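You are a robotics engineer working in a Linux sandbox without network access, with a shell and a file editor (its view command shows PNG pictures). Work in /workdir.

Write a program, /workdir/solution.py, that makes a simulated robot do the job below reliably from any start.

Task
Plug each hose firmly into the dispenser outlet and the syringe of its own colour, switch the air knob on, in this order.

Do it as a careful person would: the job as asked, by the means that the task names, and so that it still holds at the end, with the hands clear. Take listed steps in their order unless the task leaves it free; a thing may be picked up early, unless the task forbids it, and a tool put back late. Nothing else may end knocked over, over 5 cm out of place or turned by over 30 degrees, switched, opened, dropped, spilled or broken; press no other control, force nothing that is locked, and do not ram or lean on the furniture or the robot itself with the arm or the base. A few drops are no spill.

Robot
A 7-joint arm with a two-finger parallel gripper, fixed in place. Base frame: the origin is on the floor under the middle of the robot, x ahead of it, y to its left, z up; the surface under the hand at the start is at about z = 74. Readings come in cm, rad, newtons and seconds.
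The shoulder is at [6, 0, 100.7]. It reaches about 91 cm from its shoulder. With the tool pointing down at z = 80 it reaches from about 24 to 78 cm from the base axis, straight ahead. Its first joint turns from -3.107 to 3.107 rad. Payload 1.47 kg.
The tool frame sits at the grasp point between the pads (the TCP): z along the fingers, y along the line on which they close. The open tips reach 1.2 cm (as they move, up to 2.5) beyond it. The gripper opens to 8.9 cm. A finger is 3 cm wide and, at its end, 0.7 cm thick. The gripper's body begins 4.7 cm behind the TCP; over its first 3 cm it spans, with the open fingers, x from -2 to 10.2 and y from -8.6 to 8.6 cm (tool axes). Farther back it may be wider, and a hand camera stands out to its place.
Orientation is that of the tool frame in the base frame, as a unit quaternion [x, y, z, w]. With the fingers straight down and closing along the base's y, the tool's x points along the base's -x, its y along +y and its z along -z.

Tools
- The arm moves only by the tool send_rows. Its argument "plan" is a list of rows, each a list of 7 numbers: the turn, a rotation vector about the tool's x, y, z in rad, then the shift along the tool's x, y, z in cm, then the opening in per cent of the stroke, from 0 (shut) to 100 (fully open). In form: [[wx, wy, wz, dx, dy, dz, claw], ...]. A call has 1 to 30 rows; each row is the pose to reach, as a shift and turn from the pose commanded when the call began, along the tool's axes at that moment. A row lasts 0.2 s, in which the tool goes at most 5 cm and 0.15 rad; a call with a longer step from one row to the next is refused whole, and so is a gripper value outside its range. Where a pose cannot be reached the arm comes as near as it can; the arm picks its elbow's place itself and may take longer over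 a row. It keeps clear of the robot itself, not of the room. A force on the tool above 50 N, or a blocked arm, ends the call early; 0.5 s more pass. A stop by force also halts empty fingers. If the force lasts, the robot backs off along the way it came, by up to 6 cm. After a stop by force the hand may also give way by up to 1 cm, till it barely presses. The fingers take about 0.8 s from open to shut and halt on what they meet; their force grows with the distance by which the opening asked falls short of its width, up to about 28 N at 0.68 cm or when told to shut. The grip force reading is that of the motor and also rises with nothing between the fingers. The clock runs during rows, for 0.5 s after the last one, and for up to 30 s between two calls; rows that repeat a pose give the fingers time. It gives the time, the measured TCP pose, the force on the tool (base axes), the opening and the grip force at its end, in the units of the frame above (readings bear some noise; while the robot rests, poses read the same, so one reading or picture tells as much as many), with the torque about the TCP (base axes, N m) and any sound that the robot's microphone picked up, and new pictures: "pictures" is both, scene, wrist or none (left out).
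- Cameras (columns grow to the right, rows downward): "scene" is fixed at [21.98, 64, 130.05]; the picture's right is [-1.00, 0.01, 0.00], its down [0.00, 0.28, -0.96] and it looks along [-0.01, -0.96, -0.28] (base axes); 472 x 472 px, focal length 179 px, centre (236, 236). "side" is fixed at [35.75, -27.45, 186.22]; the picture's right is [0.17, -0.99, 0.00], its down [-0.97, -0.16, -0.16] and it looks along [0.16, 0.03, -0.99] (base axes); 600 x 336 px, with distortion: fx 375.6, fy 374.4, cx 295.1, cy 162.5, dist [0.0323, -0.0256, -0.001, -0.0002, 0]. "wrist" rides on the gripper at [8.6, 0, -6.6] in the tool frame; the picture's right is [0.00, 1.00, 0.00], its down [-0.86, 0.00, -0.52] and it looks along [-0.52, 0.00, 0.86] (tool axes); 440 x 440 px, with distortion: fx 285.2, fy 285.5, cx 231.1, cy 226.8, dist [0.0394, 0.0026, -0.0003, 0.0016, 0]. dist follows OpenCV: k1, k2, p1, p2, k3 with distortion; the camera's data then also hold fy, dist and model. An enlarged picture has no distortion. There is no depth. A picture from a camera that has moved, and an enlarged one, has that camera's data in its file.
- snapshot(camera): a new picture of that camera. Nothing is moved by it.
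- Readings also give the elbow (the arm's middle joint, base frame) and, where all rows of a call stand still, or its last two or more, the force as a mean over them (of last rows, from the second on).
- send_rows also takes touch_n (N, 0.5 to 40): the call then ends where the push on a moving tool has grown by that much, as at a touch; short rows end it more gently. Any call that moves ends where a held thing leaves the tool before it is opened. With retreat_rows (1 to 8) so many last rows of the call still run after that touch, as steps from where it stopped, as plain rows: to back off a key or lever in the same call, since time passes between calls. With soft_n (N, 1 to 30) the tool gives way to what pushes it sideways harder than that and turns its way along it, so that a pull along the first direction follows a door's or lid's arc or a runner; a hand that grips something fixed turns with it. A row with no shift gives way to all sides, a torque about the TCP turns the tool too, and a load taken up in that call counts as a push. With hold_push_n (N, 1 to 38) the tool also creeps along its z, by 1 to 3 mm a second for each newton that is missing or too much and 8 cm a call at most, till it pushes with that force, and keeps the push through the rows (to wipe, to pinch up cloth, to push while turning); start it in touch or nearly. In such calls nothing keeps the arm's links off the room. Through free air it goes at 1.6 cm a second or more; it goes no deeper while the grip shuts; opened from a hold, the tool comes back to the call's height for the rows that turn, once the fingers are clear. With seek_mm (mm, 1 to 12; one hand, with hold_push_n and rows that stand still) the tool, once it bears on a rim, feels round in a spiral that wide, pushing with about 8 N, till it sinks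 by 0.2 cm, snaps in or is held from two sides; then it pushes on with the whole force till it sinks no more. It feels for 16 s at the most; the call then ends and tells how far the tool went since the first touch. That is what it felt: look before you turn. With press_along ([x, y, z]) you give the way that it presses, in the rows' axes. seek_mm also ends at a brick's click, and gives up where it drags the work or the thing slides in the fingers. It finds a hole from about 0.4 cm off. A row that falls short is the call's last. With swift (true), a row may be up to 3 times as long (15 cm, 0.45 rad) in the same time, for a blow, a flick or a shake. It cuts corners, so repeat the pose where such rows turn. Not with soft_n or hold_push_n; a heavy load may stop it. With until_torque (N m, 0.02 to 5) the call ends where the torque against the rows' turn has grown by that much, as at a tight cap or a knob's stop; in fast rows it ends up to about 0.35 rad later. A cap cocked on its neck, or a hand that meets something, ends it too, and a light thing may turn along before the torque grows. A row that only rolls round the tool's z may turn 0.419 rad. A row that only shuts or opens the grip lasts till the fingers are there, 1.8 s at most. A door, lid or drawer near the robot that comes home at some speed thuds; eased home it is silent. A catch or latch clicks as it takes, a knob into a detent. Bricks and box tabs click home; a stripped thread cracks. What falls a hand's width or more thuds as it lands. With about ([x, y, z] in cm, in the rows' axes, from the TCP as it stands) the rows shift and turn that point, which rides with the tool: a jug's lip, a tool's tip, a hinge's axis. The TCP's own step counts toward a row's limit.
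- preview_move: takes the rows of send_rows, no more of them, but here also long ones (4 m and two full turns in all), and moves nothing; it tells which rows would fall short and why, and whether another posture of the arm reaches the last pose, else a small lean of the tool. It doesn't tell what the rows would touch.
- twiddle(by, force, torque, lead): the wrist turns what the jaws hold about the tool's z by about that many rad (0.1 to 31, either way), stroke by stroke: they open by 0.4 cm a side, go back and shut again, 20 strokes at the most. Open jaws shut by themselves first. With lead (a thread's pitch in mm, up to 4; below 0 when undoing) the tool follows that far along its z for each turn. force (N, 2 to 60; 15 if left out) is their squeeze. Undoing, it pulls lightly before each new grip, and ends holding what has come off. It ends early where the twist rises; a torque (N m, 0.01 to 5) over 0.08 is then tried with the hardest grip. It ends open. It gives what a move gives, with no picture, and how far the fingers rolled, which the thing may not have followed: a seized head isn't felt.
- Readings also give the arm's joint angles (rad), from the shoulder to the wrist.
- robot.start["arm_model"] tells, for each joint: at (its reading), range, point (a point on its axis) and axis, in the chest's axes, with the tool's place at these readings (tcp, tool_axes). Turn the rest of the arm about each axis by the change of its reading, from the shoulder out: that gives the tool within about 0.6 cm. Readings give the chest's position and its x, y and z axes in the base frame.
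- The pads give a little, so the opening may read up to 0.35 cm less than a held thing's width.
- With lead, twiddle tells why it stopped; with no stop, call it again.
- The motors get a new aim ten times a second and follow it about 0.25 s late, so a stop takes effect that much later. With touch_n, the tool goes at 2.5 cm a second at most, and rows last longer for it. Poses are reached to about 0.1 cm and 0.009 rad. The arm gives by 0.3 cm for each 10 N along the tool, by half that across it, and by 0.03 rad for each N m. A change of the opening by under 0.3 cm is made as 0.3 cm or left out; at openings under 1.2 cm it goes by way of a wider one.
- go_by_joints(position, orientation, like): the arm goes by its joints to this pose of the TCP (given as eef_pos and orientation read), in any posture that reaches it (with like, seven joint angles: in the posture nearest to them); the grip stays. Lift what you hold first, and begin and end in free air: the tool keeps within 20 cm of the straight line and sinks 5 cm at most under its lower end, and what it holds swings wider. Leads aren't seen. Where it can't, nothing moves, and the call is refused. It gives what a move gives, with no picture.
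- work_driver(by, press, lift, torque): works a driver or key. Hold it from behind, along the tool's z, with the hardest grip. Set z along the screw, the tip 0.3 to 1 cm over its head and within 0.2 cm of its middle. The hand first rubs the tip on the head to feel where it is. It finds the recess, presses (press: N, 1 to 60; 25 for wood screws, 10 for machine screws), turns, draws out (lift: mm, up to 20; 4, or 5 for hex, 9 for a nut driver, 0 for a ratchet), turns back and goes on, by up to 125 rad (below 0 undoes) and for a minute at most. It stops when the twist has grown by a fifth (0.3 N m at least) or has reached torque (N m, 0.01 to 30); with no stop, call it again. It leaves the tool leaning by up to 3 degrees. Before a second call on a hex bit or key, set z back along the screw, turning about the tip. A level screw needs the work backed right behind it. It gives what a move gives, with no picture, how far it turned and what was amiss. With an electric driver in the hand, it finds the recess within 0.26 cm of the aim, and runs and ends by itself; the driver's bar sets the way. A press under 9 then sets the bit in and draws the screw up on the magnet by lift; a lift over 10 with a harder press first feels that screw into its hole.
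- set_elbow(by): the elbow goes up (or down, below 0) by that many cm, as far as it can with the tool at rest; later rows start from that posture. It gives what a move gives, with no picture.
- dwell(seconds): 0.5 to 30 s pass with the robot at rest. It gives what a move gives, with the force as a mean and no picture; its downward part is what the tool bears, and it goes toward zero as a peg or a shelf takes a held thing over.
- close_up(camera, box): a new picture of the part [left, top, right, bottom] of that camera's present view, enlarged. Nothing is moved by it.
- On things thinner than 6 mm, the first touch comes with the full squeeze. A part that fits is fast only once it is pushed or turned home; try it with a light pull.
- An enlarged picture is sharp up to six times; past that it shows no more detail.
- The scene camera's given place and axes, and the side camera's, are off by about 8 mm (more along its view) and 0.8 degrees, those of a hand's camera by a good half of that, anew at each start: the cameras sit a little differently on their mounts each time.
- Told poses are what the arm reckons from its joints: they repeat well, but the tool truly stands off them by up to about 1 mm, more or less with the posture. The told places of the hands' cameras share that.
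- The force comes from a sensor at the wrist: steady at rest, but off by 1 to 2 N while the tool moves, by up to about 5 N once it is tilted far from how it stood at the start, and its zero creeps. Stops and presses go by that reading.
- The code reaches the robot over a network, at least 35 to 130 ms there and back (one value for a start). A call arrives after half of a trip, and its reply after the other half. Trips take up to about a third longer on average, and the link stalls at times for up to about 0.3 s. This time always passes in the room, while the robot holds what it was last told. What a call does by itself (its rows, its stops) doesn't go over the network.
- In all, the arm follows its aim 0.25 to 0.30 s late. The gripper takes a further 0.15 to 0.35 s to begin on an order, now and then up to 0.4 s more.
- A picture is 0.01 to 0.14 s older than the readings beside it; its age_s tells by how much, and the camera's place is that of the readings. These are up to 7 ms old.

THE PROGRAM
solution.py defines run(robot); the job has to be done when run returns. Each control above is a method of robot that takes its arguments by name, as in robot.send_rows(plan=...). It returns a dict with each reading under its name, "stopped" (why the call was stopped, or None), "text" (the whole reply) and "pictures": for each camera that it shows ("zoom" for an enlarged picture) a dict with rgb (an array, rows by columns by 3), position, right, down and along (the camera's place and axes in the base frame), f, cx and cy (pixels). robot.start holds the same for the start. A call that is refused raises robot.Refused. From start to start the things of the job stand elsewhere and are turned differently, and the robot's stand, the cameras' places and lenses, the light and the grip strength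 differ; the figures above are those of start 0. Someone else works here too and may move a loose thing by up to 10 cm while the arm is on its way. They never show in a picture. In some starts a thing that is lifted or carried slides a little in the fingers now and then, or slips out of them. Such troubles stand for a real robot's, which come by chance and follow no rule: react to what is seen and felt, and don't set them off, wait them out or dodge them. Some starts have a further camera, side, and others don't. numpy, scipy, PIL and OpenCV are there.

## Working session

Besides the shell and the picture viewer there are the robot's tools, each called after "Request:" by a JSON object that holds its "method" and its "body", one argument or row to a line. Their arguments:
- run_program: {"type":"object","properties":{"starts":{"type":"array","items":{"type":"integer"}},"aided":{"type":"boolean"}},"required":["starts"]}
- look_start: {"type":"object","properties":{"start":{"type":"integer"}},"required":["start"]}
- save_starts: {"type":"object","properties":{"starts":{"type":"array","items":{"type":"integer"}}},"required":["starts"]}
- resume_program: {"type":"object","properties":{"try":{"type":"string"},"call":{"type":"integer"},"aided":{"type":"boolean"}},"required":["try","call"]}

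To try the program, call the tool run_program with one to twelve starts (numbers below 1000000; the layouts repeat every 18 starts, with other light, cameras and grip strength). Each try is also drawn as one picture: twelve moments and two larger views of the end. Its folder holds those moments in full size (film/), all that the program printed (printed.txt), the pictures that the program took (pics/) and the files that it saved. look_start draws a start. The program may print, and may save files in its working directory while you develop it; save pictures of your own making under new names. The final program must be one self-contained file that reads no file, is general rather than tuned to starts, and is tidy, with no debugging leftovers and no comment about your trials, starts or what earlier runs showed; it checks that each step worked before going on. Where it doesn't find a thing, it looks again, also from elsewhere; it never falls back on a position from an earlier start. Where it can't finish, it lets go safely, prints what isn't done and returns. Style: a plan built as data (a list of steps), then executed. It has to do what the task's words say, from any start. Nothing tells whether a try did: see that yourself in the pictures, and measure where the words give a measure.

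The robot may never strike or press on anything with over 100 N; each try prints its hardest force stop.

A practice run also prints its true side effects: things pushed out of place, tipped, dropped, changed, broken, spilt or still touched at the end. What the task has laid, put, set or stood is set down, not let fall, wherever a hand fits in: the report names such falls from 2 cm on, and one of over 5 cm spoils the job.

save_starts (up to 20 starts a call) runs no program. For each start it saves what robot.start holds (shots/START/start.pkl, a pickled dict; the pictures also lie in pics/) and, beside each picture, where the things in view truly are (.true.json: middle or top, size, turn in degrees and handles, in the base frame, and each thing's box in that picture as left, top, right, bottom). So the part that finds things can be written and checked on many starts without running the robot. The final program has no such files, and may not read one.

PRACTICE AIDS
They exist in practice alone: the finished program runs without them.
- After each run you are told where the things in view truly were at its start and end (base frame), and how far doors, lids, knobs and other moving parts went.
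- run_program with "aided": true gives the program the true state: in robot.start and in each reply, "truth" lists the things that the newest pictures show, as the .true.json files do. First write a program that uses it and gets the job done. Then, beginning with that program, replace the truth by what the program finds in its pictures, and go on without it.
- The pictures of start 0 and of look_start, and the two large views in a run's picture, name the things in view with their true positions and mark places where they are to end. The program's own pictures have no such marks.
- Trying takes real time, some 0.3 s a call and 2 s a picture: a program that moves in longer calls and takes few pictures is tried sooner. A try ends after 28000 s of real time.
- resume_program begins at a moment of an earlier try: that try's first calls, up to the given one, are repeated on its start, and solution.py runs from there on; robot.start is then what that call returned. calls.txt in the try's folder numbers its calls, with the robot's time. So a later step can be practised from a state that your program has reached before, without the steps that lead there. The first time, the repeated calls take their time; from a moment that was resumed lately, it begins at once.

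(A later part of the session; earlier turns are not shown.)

```bash
cd /workdir && cat src/a_base.py src/b_vision.py
```

```text
"""Plug three hoses between an enamel dispenser and its syringes, then switch the air on.

Lengths are in cm, angles in rad and forces in N. Everything is found with the wrist camera.
"""
import itertools
from contextlib import suppress
from dataclasses import dataclass, replace
from functools import cached_property, lru_cache

import cv2
import numpy as np
from scipy import ndimage
from scipy.optimize import least_squares
from scipy.spatial.transform import Rotation
import pickle, time  # DEV
np.set_printoptions(precision=2, suppress=True, linewidth=200)  # DEV
def note(*a):  # DEV
    with open('log.txt', 'a') as f: print(*a, file=f)  # DEV

DEG = np.pi / 180
UP = np.array([0.0, 0.0, 1.0])
TABLE = 74.0
COLOURS = ('red', 'yellow', 'green')

# A plug is a hexagonal body with a pin in front and a ferrule behind. Its x points to the pin.
BODY = 2.7
CORNER = 0.866
FLAT = 0.75
PIN = 0.9
TIP = BODY / 2 + PIN
HOSE = 0.45


class Failed(Exception):
    """A step cannot be finished."""


class Mishap(Failed):
    """A move went wrong in a way that another attempt may put right."""


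# ---------------------------------------------------------------------------- geometry

def unit(vector):
    return np.asarray(vector, float) / np.linalg.norm(vector)


def wrap(angle):
    return (angle + np.pi) % (2 * np.pi) - np.pi


def spin(vector):
    return Rotation.from_rotvec(vector).as_matrix()


def spin_of(matrix):
    return Rotation.from_matrix(matrix).as_rotvec()


def towards(heading):
    return np.array([np.cos(heading), np.sin(heading), 0.0])


def heading_of(vector):
    return np.arctan2(vector[1], vector[0])


def attitude(heading, pitch):
    """Hand axes with the camera on the side of heading and the fingers swung that way by pitch."""
    ahead = towards(heading)
    x = np.cos(pitch) * ahead + np.sin(pitch) * UP
    z = np.sin(pitch) * ahead - np.cos(pitch) * UP
    return np.column_stack([x, np.cross(z, x), z])


def aligning(source, target):
    """The least rotation that takes one unit vector to another."""
    axis = np.cross(source, target)
    return spin(axis / (np.linalg.norm(axis) + 1e-12) * np.arccos(np.clip(source @ target, -1, 1)))


@dataclass(frozen=True, eq=False)
class Pose:
    p: np.ndarray
    R: np.ndarray

    def __call__(self, points):
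        return np.asarray(points, float) @ self.R.T + self.p

    def __mul__(self, other):
        return Pose(self(other.p), self.R @ other.R)

    def __sub__(self, shift):
        return Pose(self.p - shift, self.R)

    def __add__(self, shift):
        return Pose(self.p + shift, self.R)

    def local(self, points):
        return (np.asarray(points, float) - self.p) @ self.R

    def inverse(self):
        return Pose(-self.p @ self.R, self.R.T)

    def varied(self, change):
        """Shifted and turned along its own axes."""
        return self * Pose(change[:3], spin(change[3:]))


def prism(back, front, radius):
    angles = np.arange(6) * np.pi / 3
    return np.array([[x, radius * np.cos(a), radius * np.sin(a)] for x in (back, front) for a in angles])


def corners(low, high):
    return np.array(list(itertools.product(*zip(low, high))), float)


def box_surface(low, high, spacing=1.0):
    axes = [np.linspace(a, b, int(np.ceil((b - a) / spacing)) + 1) for a, b in zip(low, high)]
    grid = np.array(list(itertools.product(*axes)))
    return grid[(np.isclose(grid, low) | np.isclose(grid, high)).any(1)]


PLUG_BODY = prism(-BODY / 2, BODY / 2, CORNER)
PLUG_PIN = prism(BODY / 2, TIP, 0.33)
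PLUG_FERRULE = prism(-BODY / 2 - 0.9, -BODY / 2, 0.58)
PLUG_TAIL = prism(-BODY / 2 - 2.0, -BODY / 2 - 0.7, 0.58)


# ---------------------------------------------------------------------------- the arm

STROKE = 8.9
PAD = 1.5


def reach_of_fingers(width):
    """How far the finger tips stand beyond the TCP at this opening."""
    return np.sqrt(5.5 ** 2 - (width / 2 - 0.89) ** 2) - 3.0


@lru_cache(maxsize=None)
def hand_points(width):
    """Points on the outside of the hand, in the tool frame."""
    tip, inner = reach_of_fingers(width), width / 2
    finger = [((-1.5, inner, tip - 1.6), (1.5, inner + 0.75, tip)),
              ((-1.6, inner, tip - 3.8), (1.6, inner + 1.6, tip - 1.6)),
              ((-1.8, inner, tip - 4.8), (1.8, inner + 2.8, tip - 3.8)),
              ((-2.0, inner, -6.0), (2.0, inner + 4.1, tip - 4.8))]
    body = [((-2.2, -5.3, -7.7), (2.2, 5.3, -4.7)), ((-3.8, -5.3, -15), (3.8, 5.3, -7.7)),
            ((6.5, -2.3, -10), (11.6, 2.3, -5.3)), ((3.8, -1.2, -16), (10, 1.2, -10)),
            ((-6.6, -3, -14), (-3.8, 3, -9)), ((-4.2, -4.2, -29), (4.2, 4.2, -15))]
    one = np.vstack([box_surface(*box) for box in finger])
    return np.vstack([one, one * [1, -1, 1]] + [box_surface(*box, 1.6) for box in body])


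class Chain:
    """Kinematics and springiness of the arm."""

    JOINT_GIVE = np.array([1.2, 1.1, 1.1, 1.1, 1.1, 1.9, 1.9]) * 1e-3
    TOOL_GIVE = np.array([1.6, 1.6, 2.8]) * 1e-4
    TOOL_TWIST = 0.026
    CENTRING = np.array([0, 0, 0.2, 0, 0.06, 0, 0.01])

    def __init__(self, start):
        model = start['arm_model']
        chest = Pose(np.array(start['chest position']), np.array(start['chest axes']).T)
        self.rest = np.array(model['at'])
        self.limits = np.array(model['range']) + [0.04, -0.04]
        self.points = chest(model['point'])
        self.axes = np.array([unit(axis) for axis in model['axis']]) @ chest.R.T
        self.tool = Pose(chest(model['tcp']), spin(spin_of(chest.R @ np.array(model['tool_axes']).T)))
        self.shoulder = self.points[0]

    def forward(self, joints):
        """The tool's pose, and the point and axis of each joint."""
        link, points, axes = Pose(np.zeros(3), np.eye(3)), [], []
        for turn, point, axis in zip(spin(self.axes * (joints - self.rest)[:, None]), self.points, self.axes):
            points.append(link(point))
            axes.append(link.R @ axis)
            link = link * Pose(point - turn @ point, turn)
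        return link * self.tool, np.array(points), np.array(axes)

    def jacobian(self, joints, length):
        tool, points, axes = self.forward(joints)
        return tool, np.vstack([np.cross(axes, tool.p - points).T / length, axes.T])

    def solve(self, pose, seed, centring=5):
        """Joint angles near seed that reach pose, or None."""
        joints = np.array(seed, float)
        for step in range(centring + 25):
            tool, jacobian = self.jacobian(joints, 30)
            error = np.r_[(pose.p - tool.p) / 30, spin_of(pose.R @ tool.R.T)]
            if step >= centring and np.linalg.norm(error) < 2e-3:
                return joints
            inverse = jacobian.T @ np.linalg.inv(jacobian @ jacobian.T + 1e-3 * np.eye(6))
            change = inverse @ error
            if step < centring:
                change -= (np.eye(7) - inverse @ jacobian) @ (self.CENTRING * joints)
            joints = np.clip(joints + change * min(1, 0.3 / (np.abs(change).max() + 1e-9)), *self.limits.T)
        return None

    def bearing(self, point):
        return heading_of(point - self.shoulder)

    def heading(self, pose):
        """Where the camera's side of the hand points, unwrapped the way the wrist has to turn."""
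        bearing = self.bearing(pose.p)
        return bearing + wrap(heading_of(pose.R[:, 1]) + np.pi / 2 - bearing)

    def posture(self, pose):
        """The elbow-up joint angles that reach pose, or None."""
        bearing = self.bearing(pose.p)
        roll = np.clip(bearing - self.heading(pose), -2.9, 2.9)
        return self.solve(pose, [bearing, 0, 0, 1.7, 0, 1.4, roll], centring=30)

    def line(self, start, end, pace, turn):
        """Poses on the straight way from start to end, at most pace and turn apart."""
        first, last = self.heading(start), self.heading(end)
        upright = spin(-first * UP) @ start.R
        tilt = spin_of(spin(-last * UP) @ end.R @ upright.T)
        steps = max(np.linalg.norm(end.p - start.p) / pace, np.linalg.norm(np.abs(tilt) + abs(last - first) * UP) / turn)
        shares = np.linspace(0, 1, int(steps) + 2)[1:]
        return [Pose(start.p + s * (end.p - start.p), spin((first + s * (last - first)) * UP) @ spin(s * tilt) @ upright)
                for s in shares]

    def compliance(self, joints):
        """Shift (m) and turn of the tool for each N and N m on it, in base axes."""
        tool, jacobian = self.jacobian(joints, 100)
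        give = (jacobian * self.JOINT_GIVE) @ jacobian.T
        give[:3, :3] += tool.R @ np.diag(self.TOOL_GIVE) @ tool.R.T
        give[3:, 3:] += self.TOOL_TWIST * np.eye(3)
        return give


class Arm:
    """Moves the robot and keeps its latest readings."""

    def __init__(self, robot):
        self.robot = robot
        self.chain = Chain(robot.start)
        self.opening = 100.0
        self.sounds = ''
        self.read(robot.start)

    def read(self, reply):
        self.pose = Pose(np.array(reply['eef_pos']), Rotation.from_quat(reply['orientation']).as_matrix())
        self.joints = np.array(reply['joint angles'])
        self.width = reply['gripper_width']
        self.force = np.array(reply.get('mean force', reply['wrist_force']))
        self.stopped = reply.get('stopped')
        self.sounds += ' '.join(line for line in reply['text'].splitlines() if line.startswith('heard'))
        self.clock = reply['clock']; self.reply = reply  # DEV
        if self.stopped or 'heard' in reply['text']: note('   !', self.clock, self.stopped, [l for l in reply['text'].splitlines() if l.startswith('heard')])  # DEV

    def send(self, poses, **options):
        rows = [[*spin_of(self.pose.R.T @ pose.R), *self.pose.local(pose.p), self.opening] for pose in poses]
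        try:
            self.read(self.robot.send_rows(plan=np.array(rows).tolist(), pictures='none', **options))
        except self.robot.Refused as refusal:
            raise Mishap(f'a move was refused: {refusal}') from refusal

    def slide(self, *route, pace=3.0, turn=0.11, **options):
        """Go along straight lines through the poses of route; a stop on the way ends the move."""
        poses = [self.pose]
        for pose in route:
            poses += self.chain.line(poses[-1], pose, pace, turn)
        poses = poses[1:] + poses[-1:]
        for first in range(0, len(poses), 30):
            self.send(poses[first:first + 30], **options)
            if self.stopped:
                return

    def move(self, *route, **options):
        """Like slide, but the hand has to arrive."""
        self.slide(*route, **options)
        if self.stopped:
            raise Mishap(f'the move was stopped: {self.stopped}')
        if np.linalg.norm(self.pose.p - route[-1].p) > 1.2:
            raise Mishap('the arm fell short')

    def swing(self, pose, joints):
        try:
            self.read(self.robot.go_by_joints(position=pose.p.tolist(), like=joints.tolist(),
                                              orientation=Rotation.from_matrix(pose.R).as_quat().tolist()))
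        except self.robot.Refused as refusal:
            note('   refused', refusal)  # DEV
            self.move(pose)
        if self.stopped:
            raise Mishap(f'the move was stopped: {self.stopped}')

    def nudge(self, shift=(0, 0, 0), turn=(0, 0, 0)):
        """Change the commanded pose a little, then stand still to feel the force."""
        steps = int(max(np.linalg.norm(shift) / 0.6, np.linalg.norm(turn) / 0.05)) + 1
        poses = [Pose(self.pose.p + np.multiply(shift, s), spin(np.multiply(turn, s)) @ self.pose.R)
                 for s in np.linspace(0, 1, steps + 1)[1:]]
        self.send(poses + poses[-1:] * 2)
        if self.stopped:
            raise Mishap(f'the push was stopped: {self.stopped}')

    def open_to(self, width):
        opening = 100 * width / STROKE
        if opening != self.opening:
            self.opening = opening
            self.send([self.pose])


# ---------------------------------------------------------------------------- seeing

STRENGTH = {'red': 0.25, 'yellow': 0.28, 'green': 0.15, 'blue': 0.2}


def camera_pose(picture):
    axes = np.column_stack([picture['right'], picture['down'], picture['along']])
    return Pose(np.array(picture['position'], float), spin(spin_of(axes)))


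class View:
    """One picture without distortion, and the camera that took it."""

    def __init__(self, picture, mount, gain):
        self.image = cv2.GaussianBlur(np.asarray(picture['rgb'], np.float32), (0, 0), 0.7) * np.float32(gain)
        self.focal = picture['f']
        self.centre = np.array([picture['cx'], picture['cy']]) - 0.5
        self.told = camera_pose(picture)
        self.camera = self.told.varied(mount)
        self.hidden = np.zeros(self.image.shape[:2], bool)

    def project(self, points):
        local = self.camera.local(points)
        return self.focal * local[..., :2] / np.maximum(local[..., 2:], 0.5) + self.centre

    def rays(self, pixels):
        flat = (np.asarray(pixels, float) - self.centre) / self.focal
        rays = np.concatenate([flat, np.ones_like(flat[..., :1])], -1) @ self.camera.R.T
        return rays / np.linalg.norm(rays, axis=-1, keepdims=True)

    def on_level(self, pixels, height):
        rays = self.rays(pixels)
        return self.camera.p + rays * (height - self.camera.p[2]) / np.minimum(rays[..., 2:], -1e-3)

    def scale(self, point):
        """Pixels per cm at point."""
        return self.focal / max(self.camera.local(point)[2], 0.5)

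    def sample(self, image, points, outside=0):
        pixels = self.project(points).reshape(-1, 2)
        return ndimage.map_coordinates(np.float32(image), pixels.T[::-1], order=1, cval=outside)

    def outline(self, points):
        """The mask of the convex hull of points."""
        mask = np.zeros(self.hidden.shape, np.uint8)
        cv2.fillConvexPoly(mask, cv2.convexHull(np.int32(np.round(self.project(points)))), 1)
        return mask > 0

    @cached_property
    def chroma(self):
        red, green, blue = np.moveaxis(self.image, 2, 0)
        off_yellow = 2 * np.maximum(0, 0.6 * red - green) + 3 * np.maximum(0, green - red)
        return {'red': red - np.maximum(green, blue) - np.abs(green - blue),
                'yellow': np.minimum(red, green) - blue - off_yellow,
                'green': green - np.maximum(red, blue),
                'blue': blue - red}

    @cached_property
    def strength(self):
        return {colour: chroma / (self.image.max(2) + 12) for colour, chroma in self.chroma.items()}

    def mask(self, colour):
        return (self.strength[colour] > STRENGTH[colour]) & ~self.hidden

    @cached_property
    def clutter(self):
        return np.any([self.mask(colour) for colour in COLOURS], axis=0)

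    @cached_property
    def table_scale(self):
        return self.scale(self.on_level(np.array(self.hidden.shape) / 2, TABLE + FLAT))

    def bridged(self, colour):
        """The mask of that colour, carried on under the hoses that cross it."""
        mask = self.mask(colour)
        closed = cv2.morphologyEx(np.uint8(mask), cv2.MORPH_CLOSE, disc(0.55 * self.table_scale)) > 0
        return mask | closed & ndimage.binary_dilation(self.clutter & ~mask, iterations=3)

    def thick(self, mask):
        """What in mask is thicker than a hose."""
        return cv2.morphologyEx(np.uint8(mask), cv2.MORPH_OPEN, disc(0.42 * self.table_scale)) > 0


class Eye:
    """The wrist camera."""

    def __init__(self, arm):
        picture = arm.robot.start['pictures']['wrist']
        self.arm = arm
        self.seat = arm.pose.inverse() * camera_pose(picture)
        self.lens = View(picture, np.zeros(6), np.ones(3))
        self.mount = np.zeros(6)
        self.gain = np.ones(3)

    def aimed(self, target, distance, axes, above=0.0):
        """The hand's pose that shows target at that distance, and that angle above the middle."""
        sight = self.seat([0, -distance * np.sin(above), distance * np.cos(above)])
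        return Pose(target - axes @ sight, axes)

    def hand_in(self, view):
        """Where the hand stood when view was taken."""
        return view.told * self.seat.inverse()

    def look(self, points=None, margin=3.0):
        """A picture of points with that margin round them, or of the whole view."""
        size = min(self.lens.hidden.shape)
        middle, half = np.full(2, size / 2), size // 2 - 1
        if points is not None:
            self.lens.camera = (self.arm.pose * self.seat).varied(self.mount)
            pixels = self.lens.project(points).reshape(-1, 2)
            spread = np.ptp(pixels, axis=0).max() / 2 + margin * self.lens.scale(np.reshape(points, (-1, 3)).mean(0))
            half = int(np.clip(spread, size / 12, half))
            middle = np.clip((pixels.min(0) + pixels.max(0)) / 2, half, size - half)
        left, top = int(middle[0] - half), int(middle[1] - half)
        reply = self.arm.robot.close_up(camera='wrist', box=[left, top, left + 2 * half, top + 2 * half])
        self.truth = reply.get('truth')  # DEV
        return View(reply['pictures']['zoom'], self.mount, self.gain)

    def balance(self, view):
        """Set the colour gains so that the table in view comes out grey."""
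        table = np.median(view.image[:len(view.image) * 6 // 10].reshape(-1, 3), axis=0)
        self.gain = self.gain * table.mean() / table
        view.image *= np.float32(table.mean() / table)


def disc(radius):
    radius = max(1, int(round(radius)))
    return cv2.getStructuringElement(cv2.MORPH_ELLIPSE, (2 * radius + 1, 2 * radius + 1))


def blobs(mask, least):
    """The pixels (column, row) of each patch of mask that has that many."""
    labels, _ = ndimage.label(mask)
    groups = ndimage.value_indices(labels, ignore_value=0).values()
    return [np.column_stack([columns, rows]) for rows, columns in groups if len(rows) >= least]


def find_holes(view, colour):
    """Middles of the uncoloured spots that lie within that colour, the largest first."""
    chroma, found = view.chroma[colour], []
    vivid = view.mask(colour) & (chroma > 0.55 * ndimage.grey_closing(chroma, size=int(view.focal / 25) | 1))
    for pixels in blobs(ndimage.binary_fill_holes(vivid) & ~vivid, 3):
        (left, top), (right, bottom) = np.maximum(pixels.min(0) - 6, 0), pixels.max(0) + 7
        patch = chroma[top:bottom, left:right]
        core = np.zeros(patch.shape, bool)
        core[pixels[:, 1] - top, pixels[:, 0] - left] = True
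        near = ndimage.binary_dilation(core, iterations=2)
        around = ndimage.binary_dilation(near, iterations=2) & ~near
        weight = np.clip(1.6 - 2 * patch / max(np.median(patch[around]), 1), 0, 1) * near
        if vivid[top:bottom, left:right][around].mean() > 0.85 and weight.sum() > 2:
            row, column = ndimage.center_of_mass(weight)
            found.append((weight.sum(), np.array([column + left, row + top])))
    return [middle for _, middle in sorted(found, key=lambda hole: -hole[0])]


def find_knobs(view):
    """Outlines of dark round things that stand on something blue, the largest first."""
    scale = view.focal / max(view.camera.p[2] - TABLE - 10, 10)
    brightness, found = view.image.max(2), []
    for top in blobs(view.mask('blue'), 25 * scale ** 2):
        face = np.zeros(brightness.shape, np.uint8)
        cv2.fillConvexPoly(face, cv2.convexHull(np.int32(top)), 1)
        dark = face * (brightness < 0.62 * np.median(brightness[top[:, 1], top[:, 0]])) * ~view.mask('blue')
        dark = cv2.morphologyEx(cv2.morphologyEx(dark, cv2.MORPH_CLOSE, disc(0.25 * scale)), cv2.MORPH_OPEN, disc(0.4 * scale))
        for pixels in blobs(dark, 2.5 * scale ** 2):
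            middle, sides, _ = cv2.minAreaRect(np.float32(pixels))
            if max(sides) < min(1.5 * min(sides), 5 * scale):
                found.append((np.array(middle), max(sides) / 2))
    return sorted(found, key=lambda knob: -knob[1])


def crossing(sightings):
    """The point nearest to the rays of (view, pixel) pairs, and by how much they miss it."""
    origins = np.array([view.camera.p for view, _ in sightings])
    across = np.array([np.eye(3) - np.outer(*[view.rays(pixel)] * 2) for view, pixel in sightings])
    point = np.linalg.lstsq(across.sum(0), np.einsum('nij,nj->i', across, origins), rcond=None)[0]
    return point, np.linalg.norm(np.einsum('nij,nj->ni', across, point - origins), axis=1).max()


def triangulate(sightings):
    """All points above the table on which two sightings from different places agree, best first."""
    found = []
    for pair in itertools.combinations(sightings, 2):
        if np.linalg.norm(pair[0][0].camera.p - pair[1][0].camera.p) > 7:
            point, miss = crossing(pair)
            if miss < 0.9 and TABLE + 2 < point[2] < TABLE + 25:
                found.append((miss, point))
    return [point for _, point in sorted(found, key=lambda pair: pair[0])]


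def row_of_three(candidates):
    """One point of each colour such that the three stand in a level row, or None."""
    for points in itertools.product(*[candidates[colour][:8] for colour in COLOURS]):
        points = np.array(points)
        extents = np.linalg.svd(points - points.mean(0), compute_uv=False)
        gaps = np.linalg.norm(points - np.roll(points, 1, axis=0), axis=1)
        if np.ptp(points[:, 2]) < 2.0 and extents[1] < 1.3 and gaps.min() > 3 and gaps.max() < 25:
            return dict(zip(COLOURS, points))
    return None


def adjust(sightings, points):
    """Fit the camera's mount and the points to (view, index, pixel) sightings; also give the misses."""
    def misses(values):
        for view in {sighting[0] for sighting in sightings}:
            view.camera = view.told.varied(values[:6])
        places = values[6:].reshape(-1, 3)
        return np.array([(view.project(places[i]) - pixel) / view.scale(places[i]) for view, i, pixel in sightings])

    def residuals(values):
        return np.r_[misses(values).ravel() / 0.02, values[:3] / 0.4, values[3:6] / 0.008]

    values = least_squares(residuals, np.r_[np.zeros(6), np.ravel(points)], loss='soft_l1', f_scale=2).x
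    return values[:6], values[6:].reshape(-1, 3), np.linalg.norm(misses(values), axis=1)


def depth_inside(view, points, pixels):
    """How many pixels each pixel lies within the picture of the hull of points."""
    shown = view.project(points)
    hull = shown[cv2.convexHull(np.float32(shown), returnPoints=False)[:, 0]]
    edges = np.roll(hull, -1, axis=0) - hull
    normals = np.column_stack([-edges[:, 1], edges[:, 0]]) / (np.linalg.norm(edges, axis=1, keepdims=True) + 1e-9)
    return (pixels @ normals.T - (hull * normals).sum(1)).min(1)


def fit_plug(view, colour, guess, spread):
    """Fit a plug's body to the colour in view. Gives its pose and how well the two overlap (0 to 1).

    spread is the doubt in guess along and about its axes.
    """
    scale = view.scale(guess.p)
    coloured = np.clip(view.strength[colour] / STRENGTH[colour] - 0.5, 0, 1)
    covers = [PLUG_PIN, PLUG_TAIL] + [PLUG_FERRULE] * bool(guess.local(view.camera.p)[0] < -BODY)
    stride = max(1, int(scale / 40))
    unknown = view.hidden | ndimage.binary_dilation(view.clutter & ~view.mask(colour), iterations=2)
    grid = np.argwhere(~unknown[::stride, ::stride])[:, ::-1] * stride
    grid = grid[np.linalg.norm(grid - view.project(guess.p), axis=1) < 3.5 * scale]
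    change, blur = np.zeros(6), 2.0
    for band, slack in ((1.0, 0.12), (0.5, 0.05), (0.25, 0.02), (0.12, 0.015)):
        pose = guess.varied(change)
        telling = np.all([depth_inside(view, pose(cover), grid) < 0 for cover in covers], axis=0)
        pixels = grid[telling & (np.abs(depth_inside(view, pose(PLUG_BODY), grid)) < max(band * scale, 3))]
        if len(pixels) < 20:
            return pose, 0.0
        seen = coloured[pixels[:, 1], pixels[:, 0]]
        weight = 2 * np.sqrt(blur / scale) * stride / (scale * max(slack, 0.4 / scale))

        def residuals(values):
            depth = depth_inside(view, guess.varied(values)(PLUG_BODY), pixels) / blur
            return np.r_[weight * (np.clip(0.5 + depth, 0, 1) - seen) * np.sqrt(1 + np.abs(depth)), values / spread]

        change = least_squares(residuals, change, x_scale=np.minimum(spread, 0.1), max_nfev=15, ftol=1e-4).x
    pose = guess.varied(change)
    depth = depth_inside(view, pose(PLUG_BODY), grid[telling])
    seen = coloured[grid[telling, 1], grid[telling, 0]] > 0.5
    return pose, (seen & (depth > 0)).sum() / max(1, ((depth > 0) | seen & (depth > -0.4 * scale)).sum())


def lying(centre, heading):
    """The pose of a plug on the table."""
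    return Pose(np.r_[centre[:2], TABLE + FLAT], spin(heading * UP))


def find_plugs(view, colour):
    """Poses of the plugs of that colour that lie on the table in view."""
    mask, found = view.mask(colour), []
    behind = np.array([[-x, y, -0.2] for x in np.arange(2.4, 3.5, 0.1) for y in np.arange(-0.6, 0.7, 0.1)])
    for pixels in blobs(view.thick(view.bridged(colour)), 1.2 * view.table_scale ** 2):
        points = view.on_level(pixels, TABLE + FLAT)
        length = np.linalg.svd(points - points.mean(0), full_matrices=False)[2][0]
        guess = max((lying(points.mean(0), heading_of(side * length)) for side in (1, -1)),
                    key=lambda pose: view.sample(mask, pose(behind)).mean())
        pose, match = fit_plug(view, colour, guess, np.array([1, 1, 0.06, 0.1, 0.04, 0.5]))
        hose = view.sample(mask, pose(behind)).mean(), view.sample(mask, pose(behind * [-1, 1, 1])).mean()
        note('    blob', colour, pose.p, round(heading_of(pose.R[:, 0]) / DEG), 'overlap', round(match, 2), np.array(hose))  # DEV
        if match > 0.78 and max(hose) > 0.06 and abs(pose.p[2] - TABLE - FLAT) < 1.5:
            found.append(pose if hose[0] >= hose[1] else pose.varied(np.r_[np.zeros(5), np.pi]))
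    return found


def find_hose(view, colour):
    """(point, heading) along the lone stretches of that colour's hose on the table."""
    mask, found = view.mask(colour), []
    for pixels in blobs(view.bridged(colour), 20):
        points = view.on_level(pixels[mask[pixels[:, 1], pixels[:, 0]]], TABLE + HOSE / 2)
        if len(points) < 20 or np.ptp(points, axis=0).max() < 8:
            continue
        for index in np.unique(np.round(points[:, :2] / 1.2), axis=0, return_index=True)[1]:
            near = points[np.linalg.norm(points - points[index], axis=1) < 1.3]
            if len(near) >= 12:
                _, extents, axes = np.linalg.svd(near - near.mean(0), full_matrices=False)
                extents = extents / np.sqrt(len(near))
                if extents[0] > 0.55 and extents[1] < 0.21:
                    found.append((near.mean(0), heading_of(axes[0])))
    return found
```

Request:
{"method": "run_program", "body": {
  "starts": [7,6],
  "aided": true
}}

```text
start 7: the program ran to its end; ended at 870 s after 529 calls; force stops 0; side effects: none; picture: runs/018_start7/film.png
truly, at the start (base frame, cm): yellow hose middle [24.3, 40.9, 74.3]; yellow hose plug middle [0.1, 41.2, 74.7], turned 89.0 degrees; yellow hose plug middle [48.5, 40.7, 74.7], turned -91.0 degrees; green hose middle [36.0, 56.2, 74.3]; green hose plug middle [11.7, 55.5, 74.7], turned 95.0 degrees; green hose plug middle [59.9, 60.1, 74.7], turned -85.0 degrees; red hose middle [29.3, 60.1, 74.8]; red hose plug middle [4.2, 57.3, 74.7], turned 100.0 degrees; red hose plug middle [51.9, 65.8, 74.7], turned -79.0 degrees; air knob middle [11.1, 64.6, 84.2], turned to 0.0 degrees (shut 0.0, open 90.0)
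truly, at the end (base frame, cm): yellow hose middle [29.3, 54.1, 84.2]; yellow hose plug middle [13.5, 58.7, 78.5], turned 1.0 degrees; yellow hose plug middle [45.0, 60.0, 89.7], turned 131.0 degrees; green hose middle [29.0, 53.6, 82.5]; green hose plug middle [19.3, 58.7, 78.5], turned 1.0 degrees; green hose plug middle [32.0, 60.0, 89.7], turned 132.0 degrees; red hose middle [29.3, 60.1, 74.8]; red hose plug middle [4.2, 57.3, 74.7], turned 100.0 degrees; red hose plug middle [51.9, 65.8, 74.7], turned -79.0 degrees; air knob middle [11.1, 64.6, 84.2], turned to 0.0 degrees (shut 0.0, open 90.0)
truly, parts that move: air knob turns from 0 (shut) to 90 (open) degrees: 0 at the start, 0 to 0 on the way, 0 at the end
Not done:
  bring the plug for the second syringe to the front (the red plug could not be laid free)
  plug the third outlet (the red plug could not be laid free)
  plug the second syringe (the red plug could not be laid free)
  check all plugs (the red plug could not be laid free)
  switch the air on (the air stays off, for no plug is home in the red syringe, red outlet)

start 6: the program ran to its end; ended at 568 s after 369 calls; force stops 0; side effects: none; picture: runs/018_start6/film.png
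truly, at the start (base frame, cm): yellow hose middle [57.6, 11.4, 74.4]; yellow hose plug middle [38.5, 26.0, 74.8], turned 49.0 degrees; yellow hose plug middle [76.8, -3.1, 74.7], turned -128.0 degrees; green hose middle [50.5, 19.5, 74.4]; green hose plug middle [32.9, 35.7, 74.7], turned 47.0 degrees; green hose plug middle [68.5, 4.0, 74.7], turned -125.0 degrees; red hose middle [62.7, 21.6, 74.3]; red hose plug middle [43.9, 36.7, 74.7], turned 54.0 degrees; red hose plug middle [83.2, 8.3, 74.7], turned -126.0 degrees; air knob middle [53.5, 44.9, 84.2], turned to 0.0 degrees (shut 0.0, open 90.0)
truly, at the end (base frame, cm): yellow hose middle [60.6, 24.8, 83.3]; yellow hose plug middle [51.1, 39.0, 78.5], turned -43.0 degrees; yellow hose plug middle [74.2, 17.8, 89.7], turned 88.0 degrees; green hose middle [56.9, 25.5, 82.8]; green hose plug middle [55.2, 34.9, 78.5], turned -43.0 degrees; green hose plug middle [65.0, 26.9, 89.7], turned 85.0 degrees; red hose middle [55.9, 29.7, 83.1]; red hose plug middle [47.0, 43.1, 78.5], turned -44.0 degrees; red hose plug middle [69.6, 22.3, 89.7], turned 86.0 degrees; air knob middle [53.5, 44.9, 84.2], turned to 90.0 degrees (shut 0.0, open 90.0)
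truly, parts that move: air knob turns from 0 (shut) to 90 (open) degrees: 0 at the start, 0 to 90 on the way, 90 at the end
```

```bash
cd /workdir && cat src/c_bench.py
```

```text
# ---------------------------------------------------------------------------- the bench

@dataclass(frozen=True)
class Style:
    """How the hand stands for one kind of socket. Headings count from the way into the outlets."""
    heading: float          # of the hand at the socket
    pick_pitch: float       # of the hand as it takes the plug
    pitch: float            # of the hand at the socket
    lead: float             # how far the fingers' front corner is ahead of the plug's middle
    shoulder_pitch: float   # of the hand as it pushes a plug from behind
    overhang: float         # how far the fingers' front corner then reaches past the plug's axis
    rest_heading: float     # the handiest way for the plug to lie


STYLES = {'outlet': Style(0.0, 12 * DEG, 12 * DEG, 0.9, 3 * DEG, 0.75, 80 * DEG),
          'syringe': Style(-170 * DEG, 52 * DEG, -38 * DEG, 1.3, -38 * DEG, 0.1, -80 * DEG)}


@dataclass(eq=False)
class Socket:
    kind: str
    colour: str
    hole: np.ndarray
    state: str = 'empty'    # then 'started' with a plug part way in, then 'home'

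    @property
    def plugged(self):
        return self.state != 'empty'

    def __str__(self):
        return f'{self.colour} {self.kind}'


class Bench:
    """The dispenser, the syringes and what else the arm must keep clear of.

    Its frame stands under the knob: x leads into the outlets, y to the left, z is the height.
    """

    DISPENSER = [((-4.6, -11.6, 0), (5.5, 7.6, TABLE + 8.6)), ((-1.6, -13.8, 0), (1.6, 9.8, TABLE + 0.7)),
                 ((-1.6, -1.6, 0), (1.6, 1.6, TABLE + 11.3))]
    ON = -45 * DEG
    SILL_AND_WALL = [((-200, -200, 98.5), (-21, -45.5, 104)), ((-200, -200, 0), (200, -65, 300))]

    def __init__(self, knob, syringes, shoulder):
        self.knob, self.shoulder = knob, shoulder
        self.sockets = [Socket('syringe', colour, hole) for colour, hole in syringes.items()]
        self.settle()

    def settle(self):
        """Work out the frame and the obstacles from where the holes now are."""
        rows = [np.array([socket.hole for socket in self.of(kind)]) for kind in STYLES if self.of(kind)]
        along = np.linalg.svd(np.vstack([row - row.mean(0) for row in rows])[:, :2])[2][0]
        inward = np.array([-along[1], along[0], 0])
        self.heading = heading_of(inward * np.sign(inward @ (self.knob - self.shoulder)))
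        self.frame = Pose(self.knob * [1, 1, 0], spin(self.heading * UP))
        caps = self.frame.local([socket.hole for socket in self.of('syringe')])
        low, high = caps.min(0) * [1, 1, 0], caps.max(0) * [1, 1, 0]
        self.rack = [(low + [-3.6, -2.8, 0], high + [3.2, 3.5, TABLE + 0.45]),
                     (low + [-1.0, -5.0, 0], high + [1.6, 5.6, TABLE + 0.7]),
                     (low + [1.5, -2.8, 0], high + [2.7, 3.5, TABLE + 9.6])]
        self.columns = [(cap * [1, 1, 0] - [1.4, 1.7, 0], cap + [1.4, 1.7, 0]) for cap in caps]
        self.front = min(low[0], self.DISPENSER[0][0][0])

    def of(self, kind):
        return [socket for socket in self.sockets if socket.kind == kind]

    def ranked(self, kind):
        """The sockets of that kind, from the one nearest to the other kind outwards."""
        middle = np.mean([socket.hole for socket in self.sockets], axis=0)
        return sorted(self.of(kind), key=lambda socket: np.linalg.norm(socket.hole - middle))

    def partner(self, socket):
        return next(other for other in self.sockets if other.colour == socket.colour and other is not socket)

    def way_in(self, socket):
        return -UP if socket.kind == 'syringe' else self.frame.R[:, 0]

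    def attitude(self, heading, pitch):
        return attitude(self.heading + heading, pitch)

    def seated(self, socket):
        """The pose of a plug that is home in socket."""
        way = self.way_in(socket)
        return Pose(socket.hole - BODY / 2 * way, np.column_stack([way, self.frame.R[:, 1], np.cross(way, self.frame.R[:, 1])]))

    def plug_boxes(self):
        ends = [self.frame.local([socket.hole, socket.hole - 4.5 * self.way_in(socket)])
                for socket in self.sockets if socket.plugged]
        return [(end.min(0) - CORNER, end.max(0) + CORNER) for end in ends]

    def boxes(self):
        return self.DISPENSER + self.rack + self.columns + self.plug_boxes()

    def gap(self, points, boxes):
        """The least distance from points to boxes, below zero inside one."""
        boxes = np.array(boxes, float)
        local = self.frame.local(points)[:, None]
        beyond = np.maximum(boxes[:, 0] - local, local - boxes[:, 1])
        return (np.linalg.norm(np.maximum(beyond, 0), axis=2) + np.minimum(beyond.max(2), 0)).min()

    def hide(self, view):
        """Blank out the coloured parts of the dispenser and the syringes in view, with their plugs."""
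        shapes = [self.frame(corners(np.add(low, [-0.5, -0.5, TABLE + 2.2]), np.add(high, 0.5))) for low, high in self.columns]
        shapes += [self.frame(corners(low - 0.3, high + 0.3)) for low, high in self.plug_boxes()]
        shapes += [socket.hole + corners((-0.2, -2.1, -2.1), (0.2, 2.1, 2.1)) @ self.frame.R.T for socket in self.of('outlet')]
        for shape in shapes:
            view.hidden |= view.outline(shape)
        return view


@dataclass(frozen=True)
class Grip:
    """A grip on something that lies on the table. The fingers' lowest edge comes down over spot."""
    spot: np.ndarray
    heading: float
    pitch: float
    thickness: float = 2 * CORNER
    opening: float = 2.7
    height: float = 0.1

    def pose(self):
        axes = attitude(self.heading, self.pitch)
        lowest = axes @ [-PAD * np.sign(self.pitch), 0, reach_of_fingers(self.thickness)]
        return Pose(np.r_[self.spot[:2], TABLE + self.height] - lowest, axes)

    def footprint(self):
        """Points on the table that the fingers come down on or sweep over as they shut."""
        tip = reach_of_fingers(self.opening)
        edge = self.pose()([[x, 0, z] for x in np.linspace(-PAD, PAD, 13) for z in np.linspace(tip - 2, tip, 9)])
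        along = (edge[edge[:, 2] < TABLE + self.height + 0.7] - self.spot) @ towards(self.heading)
        across = np.arange(self.thickness / 2 + 0.2, self.opening / 2 + 0.85, 0.12)
        points = [[x, y, 0] for x in np.arange(along.min(), along.max(), 0.15) for y in (*across, *-across)]
        return Pose(np.r_[self.spot[:2], TABLE + HOSE / 2], spin(self.heading * UP))(points)


class Tangle:
    """What lies in the fingers' way round a plug, as one view shows it."""

    def __init__(self, view, plug):
        self.view = view
        self.all = view.clutter & ~view.outline(plug(PLUG_BODY * 1.15))
        self.plugs = np.any([view.thick(view.mask(colour)) for colour in COLOURS], axis=0) & self.all

    def share(self, mask, points):
        return self.view.sample(mask, points, outside=1).mean()

    def spares(self, grip):
        return self.share(self.plugs if grip.height > HOSE else self.all, grip.footprint()) < 0.012


def plug_grip(plug, style):
    """The grip with which a plug goes into a socket of that style."""
    heading = heading_of(plug.R[:, 0])
    return Grip(plug.p + (style.lead - 2 * PAD * np.cos(style.pick_pitch)) * towards(heading), heading, style.pick_pitch)


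def spare_grips(plug, hose):
    """Grips on a plug or on its hose that serve to shift it, the handiest first."""
    heading, grips = heading_of(plug.R[:, 0]), []
    for flip, pitch in itertools.product((0, np.pi), np.array([0, -15, 12, 25, 40, 52, 56]) * DEG):
        for ahead, skew in itertools.product((0.0, 0.7, -0.7, 1.25), np.array([0, 15, -15]) * DEG):
            grip = Grip(plug.p + ahead * towards(heading), heading + flip + skew, pitch)
            cost = abs(pitch) + abs(ahead) + flip / 4 + 6 * abs(skew)
            grips.append((cost, grip))
            if abs(pitch) < 30 * DEG and not skew:
                grips.append((3 + cost + 3 * abs(pitch), replace(grip, height=HOSE + 0.06)))
        for point, along in hose:
            distance = np.linalg.norm(point - plug.p)
            if distance > 3.0 and abs(pitch) < 45 * DEG:
                grips.append((3 + distance + 4 * abs(pitch), Grip(point, along + flip, pitch, HOSE, 1.8)))
    return [grip for _, grip in sorted(grips, key=lambda pair: pair[0])]


class Pilot:
    """Takes the hand about the bench without touching anything."""

    HIGH = TABLE + 25

    def __init__(self, arm, bench):
        self.arm, self.bench, self.chain = arm, bench, arm.chain

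    def clearance(self, pose, width, joints=None, held=None):
        """The room round the hand, the plug that it holds and, given the joints, the forearm."""
        hand = pose(hand_points(round(width, 1)))
        points = hand if held is None else np.vstack([hand, (pose * held)(np.vstack([PLUG_BODY, PLUG_PIN]))])
        bulk = hand[hand_points(round(width, 1))[:, 2] < -4.5]
        room = min(self.bench.gap(points, self.bench.boxes()), self.bench.gap(hand, self.bench.SILL_AND_WALL) - 1.5,
                   bulk[:, 2].min() - TABLE - 1.4)
        if joints is not None:
            elbow, wrist = self.chain.forward(joints)[1][[3, 5]]
            links = np.vstack([np.linspace(elbow, wrist, 8), np.linspace(wrist, pose([0, 0, -25]), 3)])
            room = min(room, self.bench.gap(links, self.bench.SILL_AND_WALL) - 7)
        return room

    def passable(self, route, width, margin, held=None):
        """Whether the arm can follow the straight lines through route, with that much room or as much as at its ends."""
        joints = self.chain.posture(route[0])
        ends = [(pose.p, self.clearance(pose, width, held=held)) for pose in (route[0], route[-1])]
        for start, end in zip(route, route[1:]):
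            for pose in self.chain.line(start, end, 2.0, 0.15):
                joints = None if joints is None else self.chain.solve(pose, joints, centring=2)
                needed = min(margin, *[room - 0.15 + 0.1 * np.linalg.norm(pose.p - point) for point, room in ends])
                if joints is None or self.clearance(pose, width, joints, held) < needed:
                    return False
        return True

    def admits(self, pose, width, margin):
        if self.clearance(pose, width) < margin or abs(self.chain.heading(pose) - self.chain.bearing(pose.p)) > 172 * DEG:
            return False
        joints = self.chain.posture(pose)
        return joints is not None and self.clearance(pose, width, joints) >= margin

    def hub(self):
        return Pose(self.bench.frame([-19, -10, self.HIGH + 5]), self.bench.attitude(0, 10 * DEG))

    def exits(self, pose, width):
        """Poses in the open, straight above pose or towards the hub, from which the arm may swing."""
        raised = pose + max(0.0, self.HIGH - pose.p[2]) * UP
        inward = (self.hub().p - raised.p) * [1, 1, 0]
        for share, sink in ((0, 0), (0.3, 0), (0.6, 0), (0.3, 6), (1, 0), (0.6, 9), (1, 9)):
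            candidate = raised + share * inward - sink * UP * (pose.p[2] < self.HIGH - sink)
            if self.admits(candidate, width, 2.0) and self.passable([pose, candidate], width, 1.5):
                yield candidate

    def swings_clear(self, start, end, width):
        path = [(self.chain.forward(joints)[0], joints) for joints in np.linspace(start, end, 14)]
        floor = min(path[0][0].p[2], path[-1][0].p[2], self.HIGH) - 4
        return all(pose.p[2] > floor and self.clearance(pose, width, joints) > 1.5 for pose, joints in path)

    def go(self, goal):
        """Take the empty hand to goal, over the top of everything."""
        arm, width = self.arm, self.arm.width
        if np.linalg.norm(goal.p - arm.pose.p) < 0.3 and np.linalg.norm(spin_of(goal.R @ arm.pose.R.T)) < 0.02:
            return
        entry = next(self.exits(goal, width), None)
        if entry is None:
            raise Mishap('there is no free way to that place')
        leave = next(self.exits(arm.pose, width), arm.pose + 6 * UP)
        if np.linalg.norm(leave.p - arm.pose.p) > 1.5:
            arm.move(leave, pace=4.0)
        posture = self.chain.posture(entry)
        if not self.swings_clear(arm.joints, posture, width):
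            note('   via hub')  # DEV
            arm.swing(self.hub(), self.chain.posture(self.hub()))
        arm.swing(entry, posture)
        if np.linalg.norm(goal.p - entry.p) > 0.1:
            arm.move(goal, pace=4.0)
```

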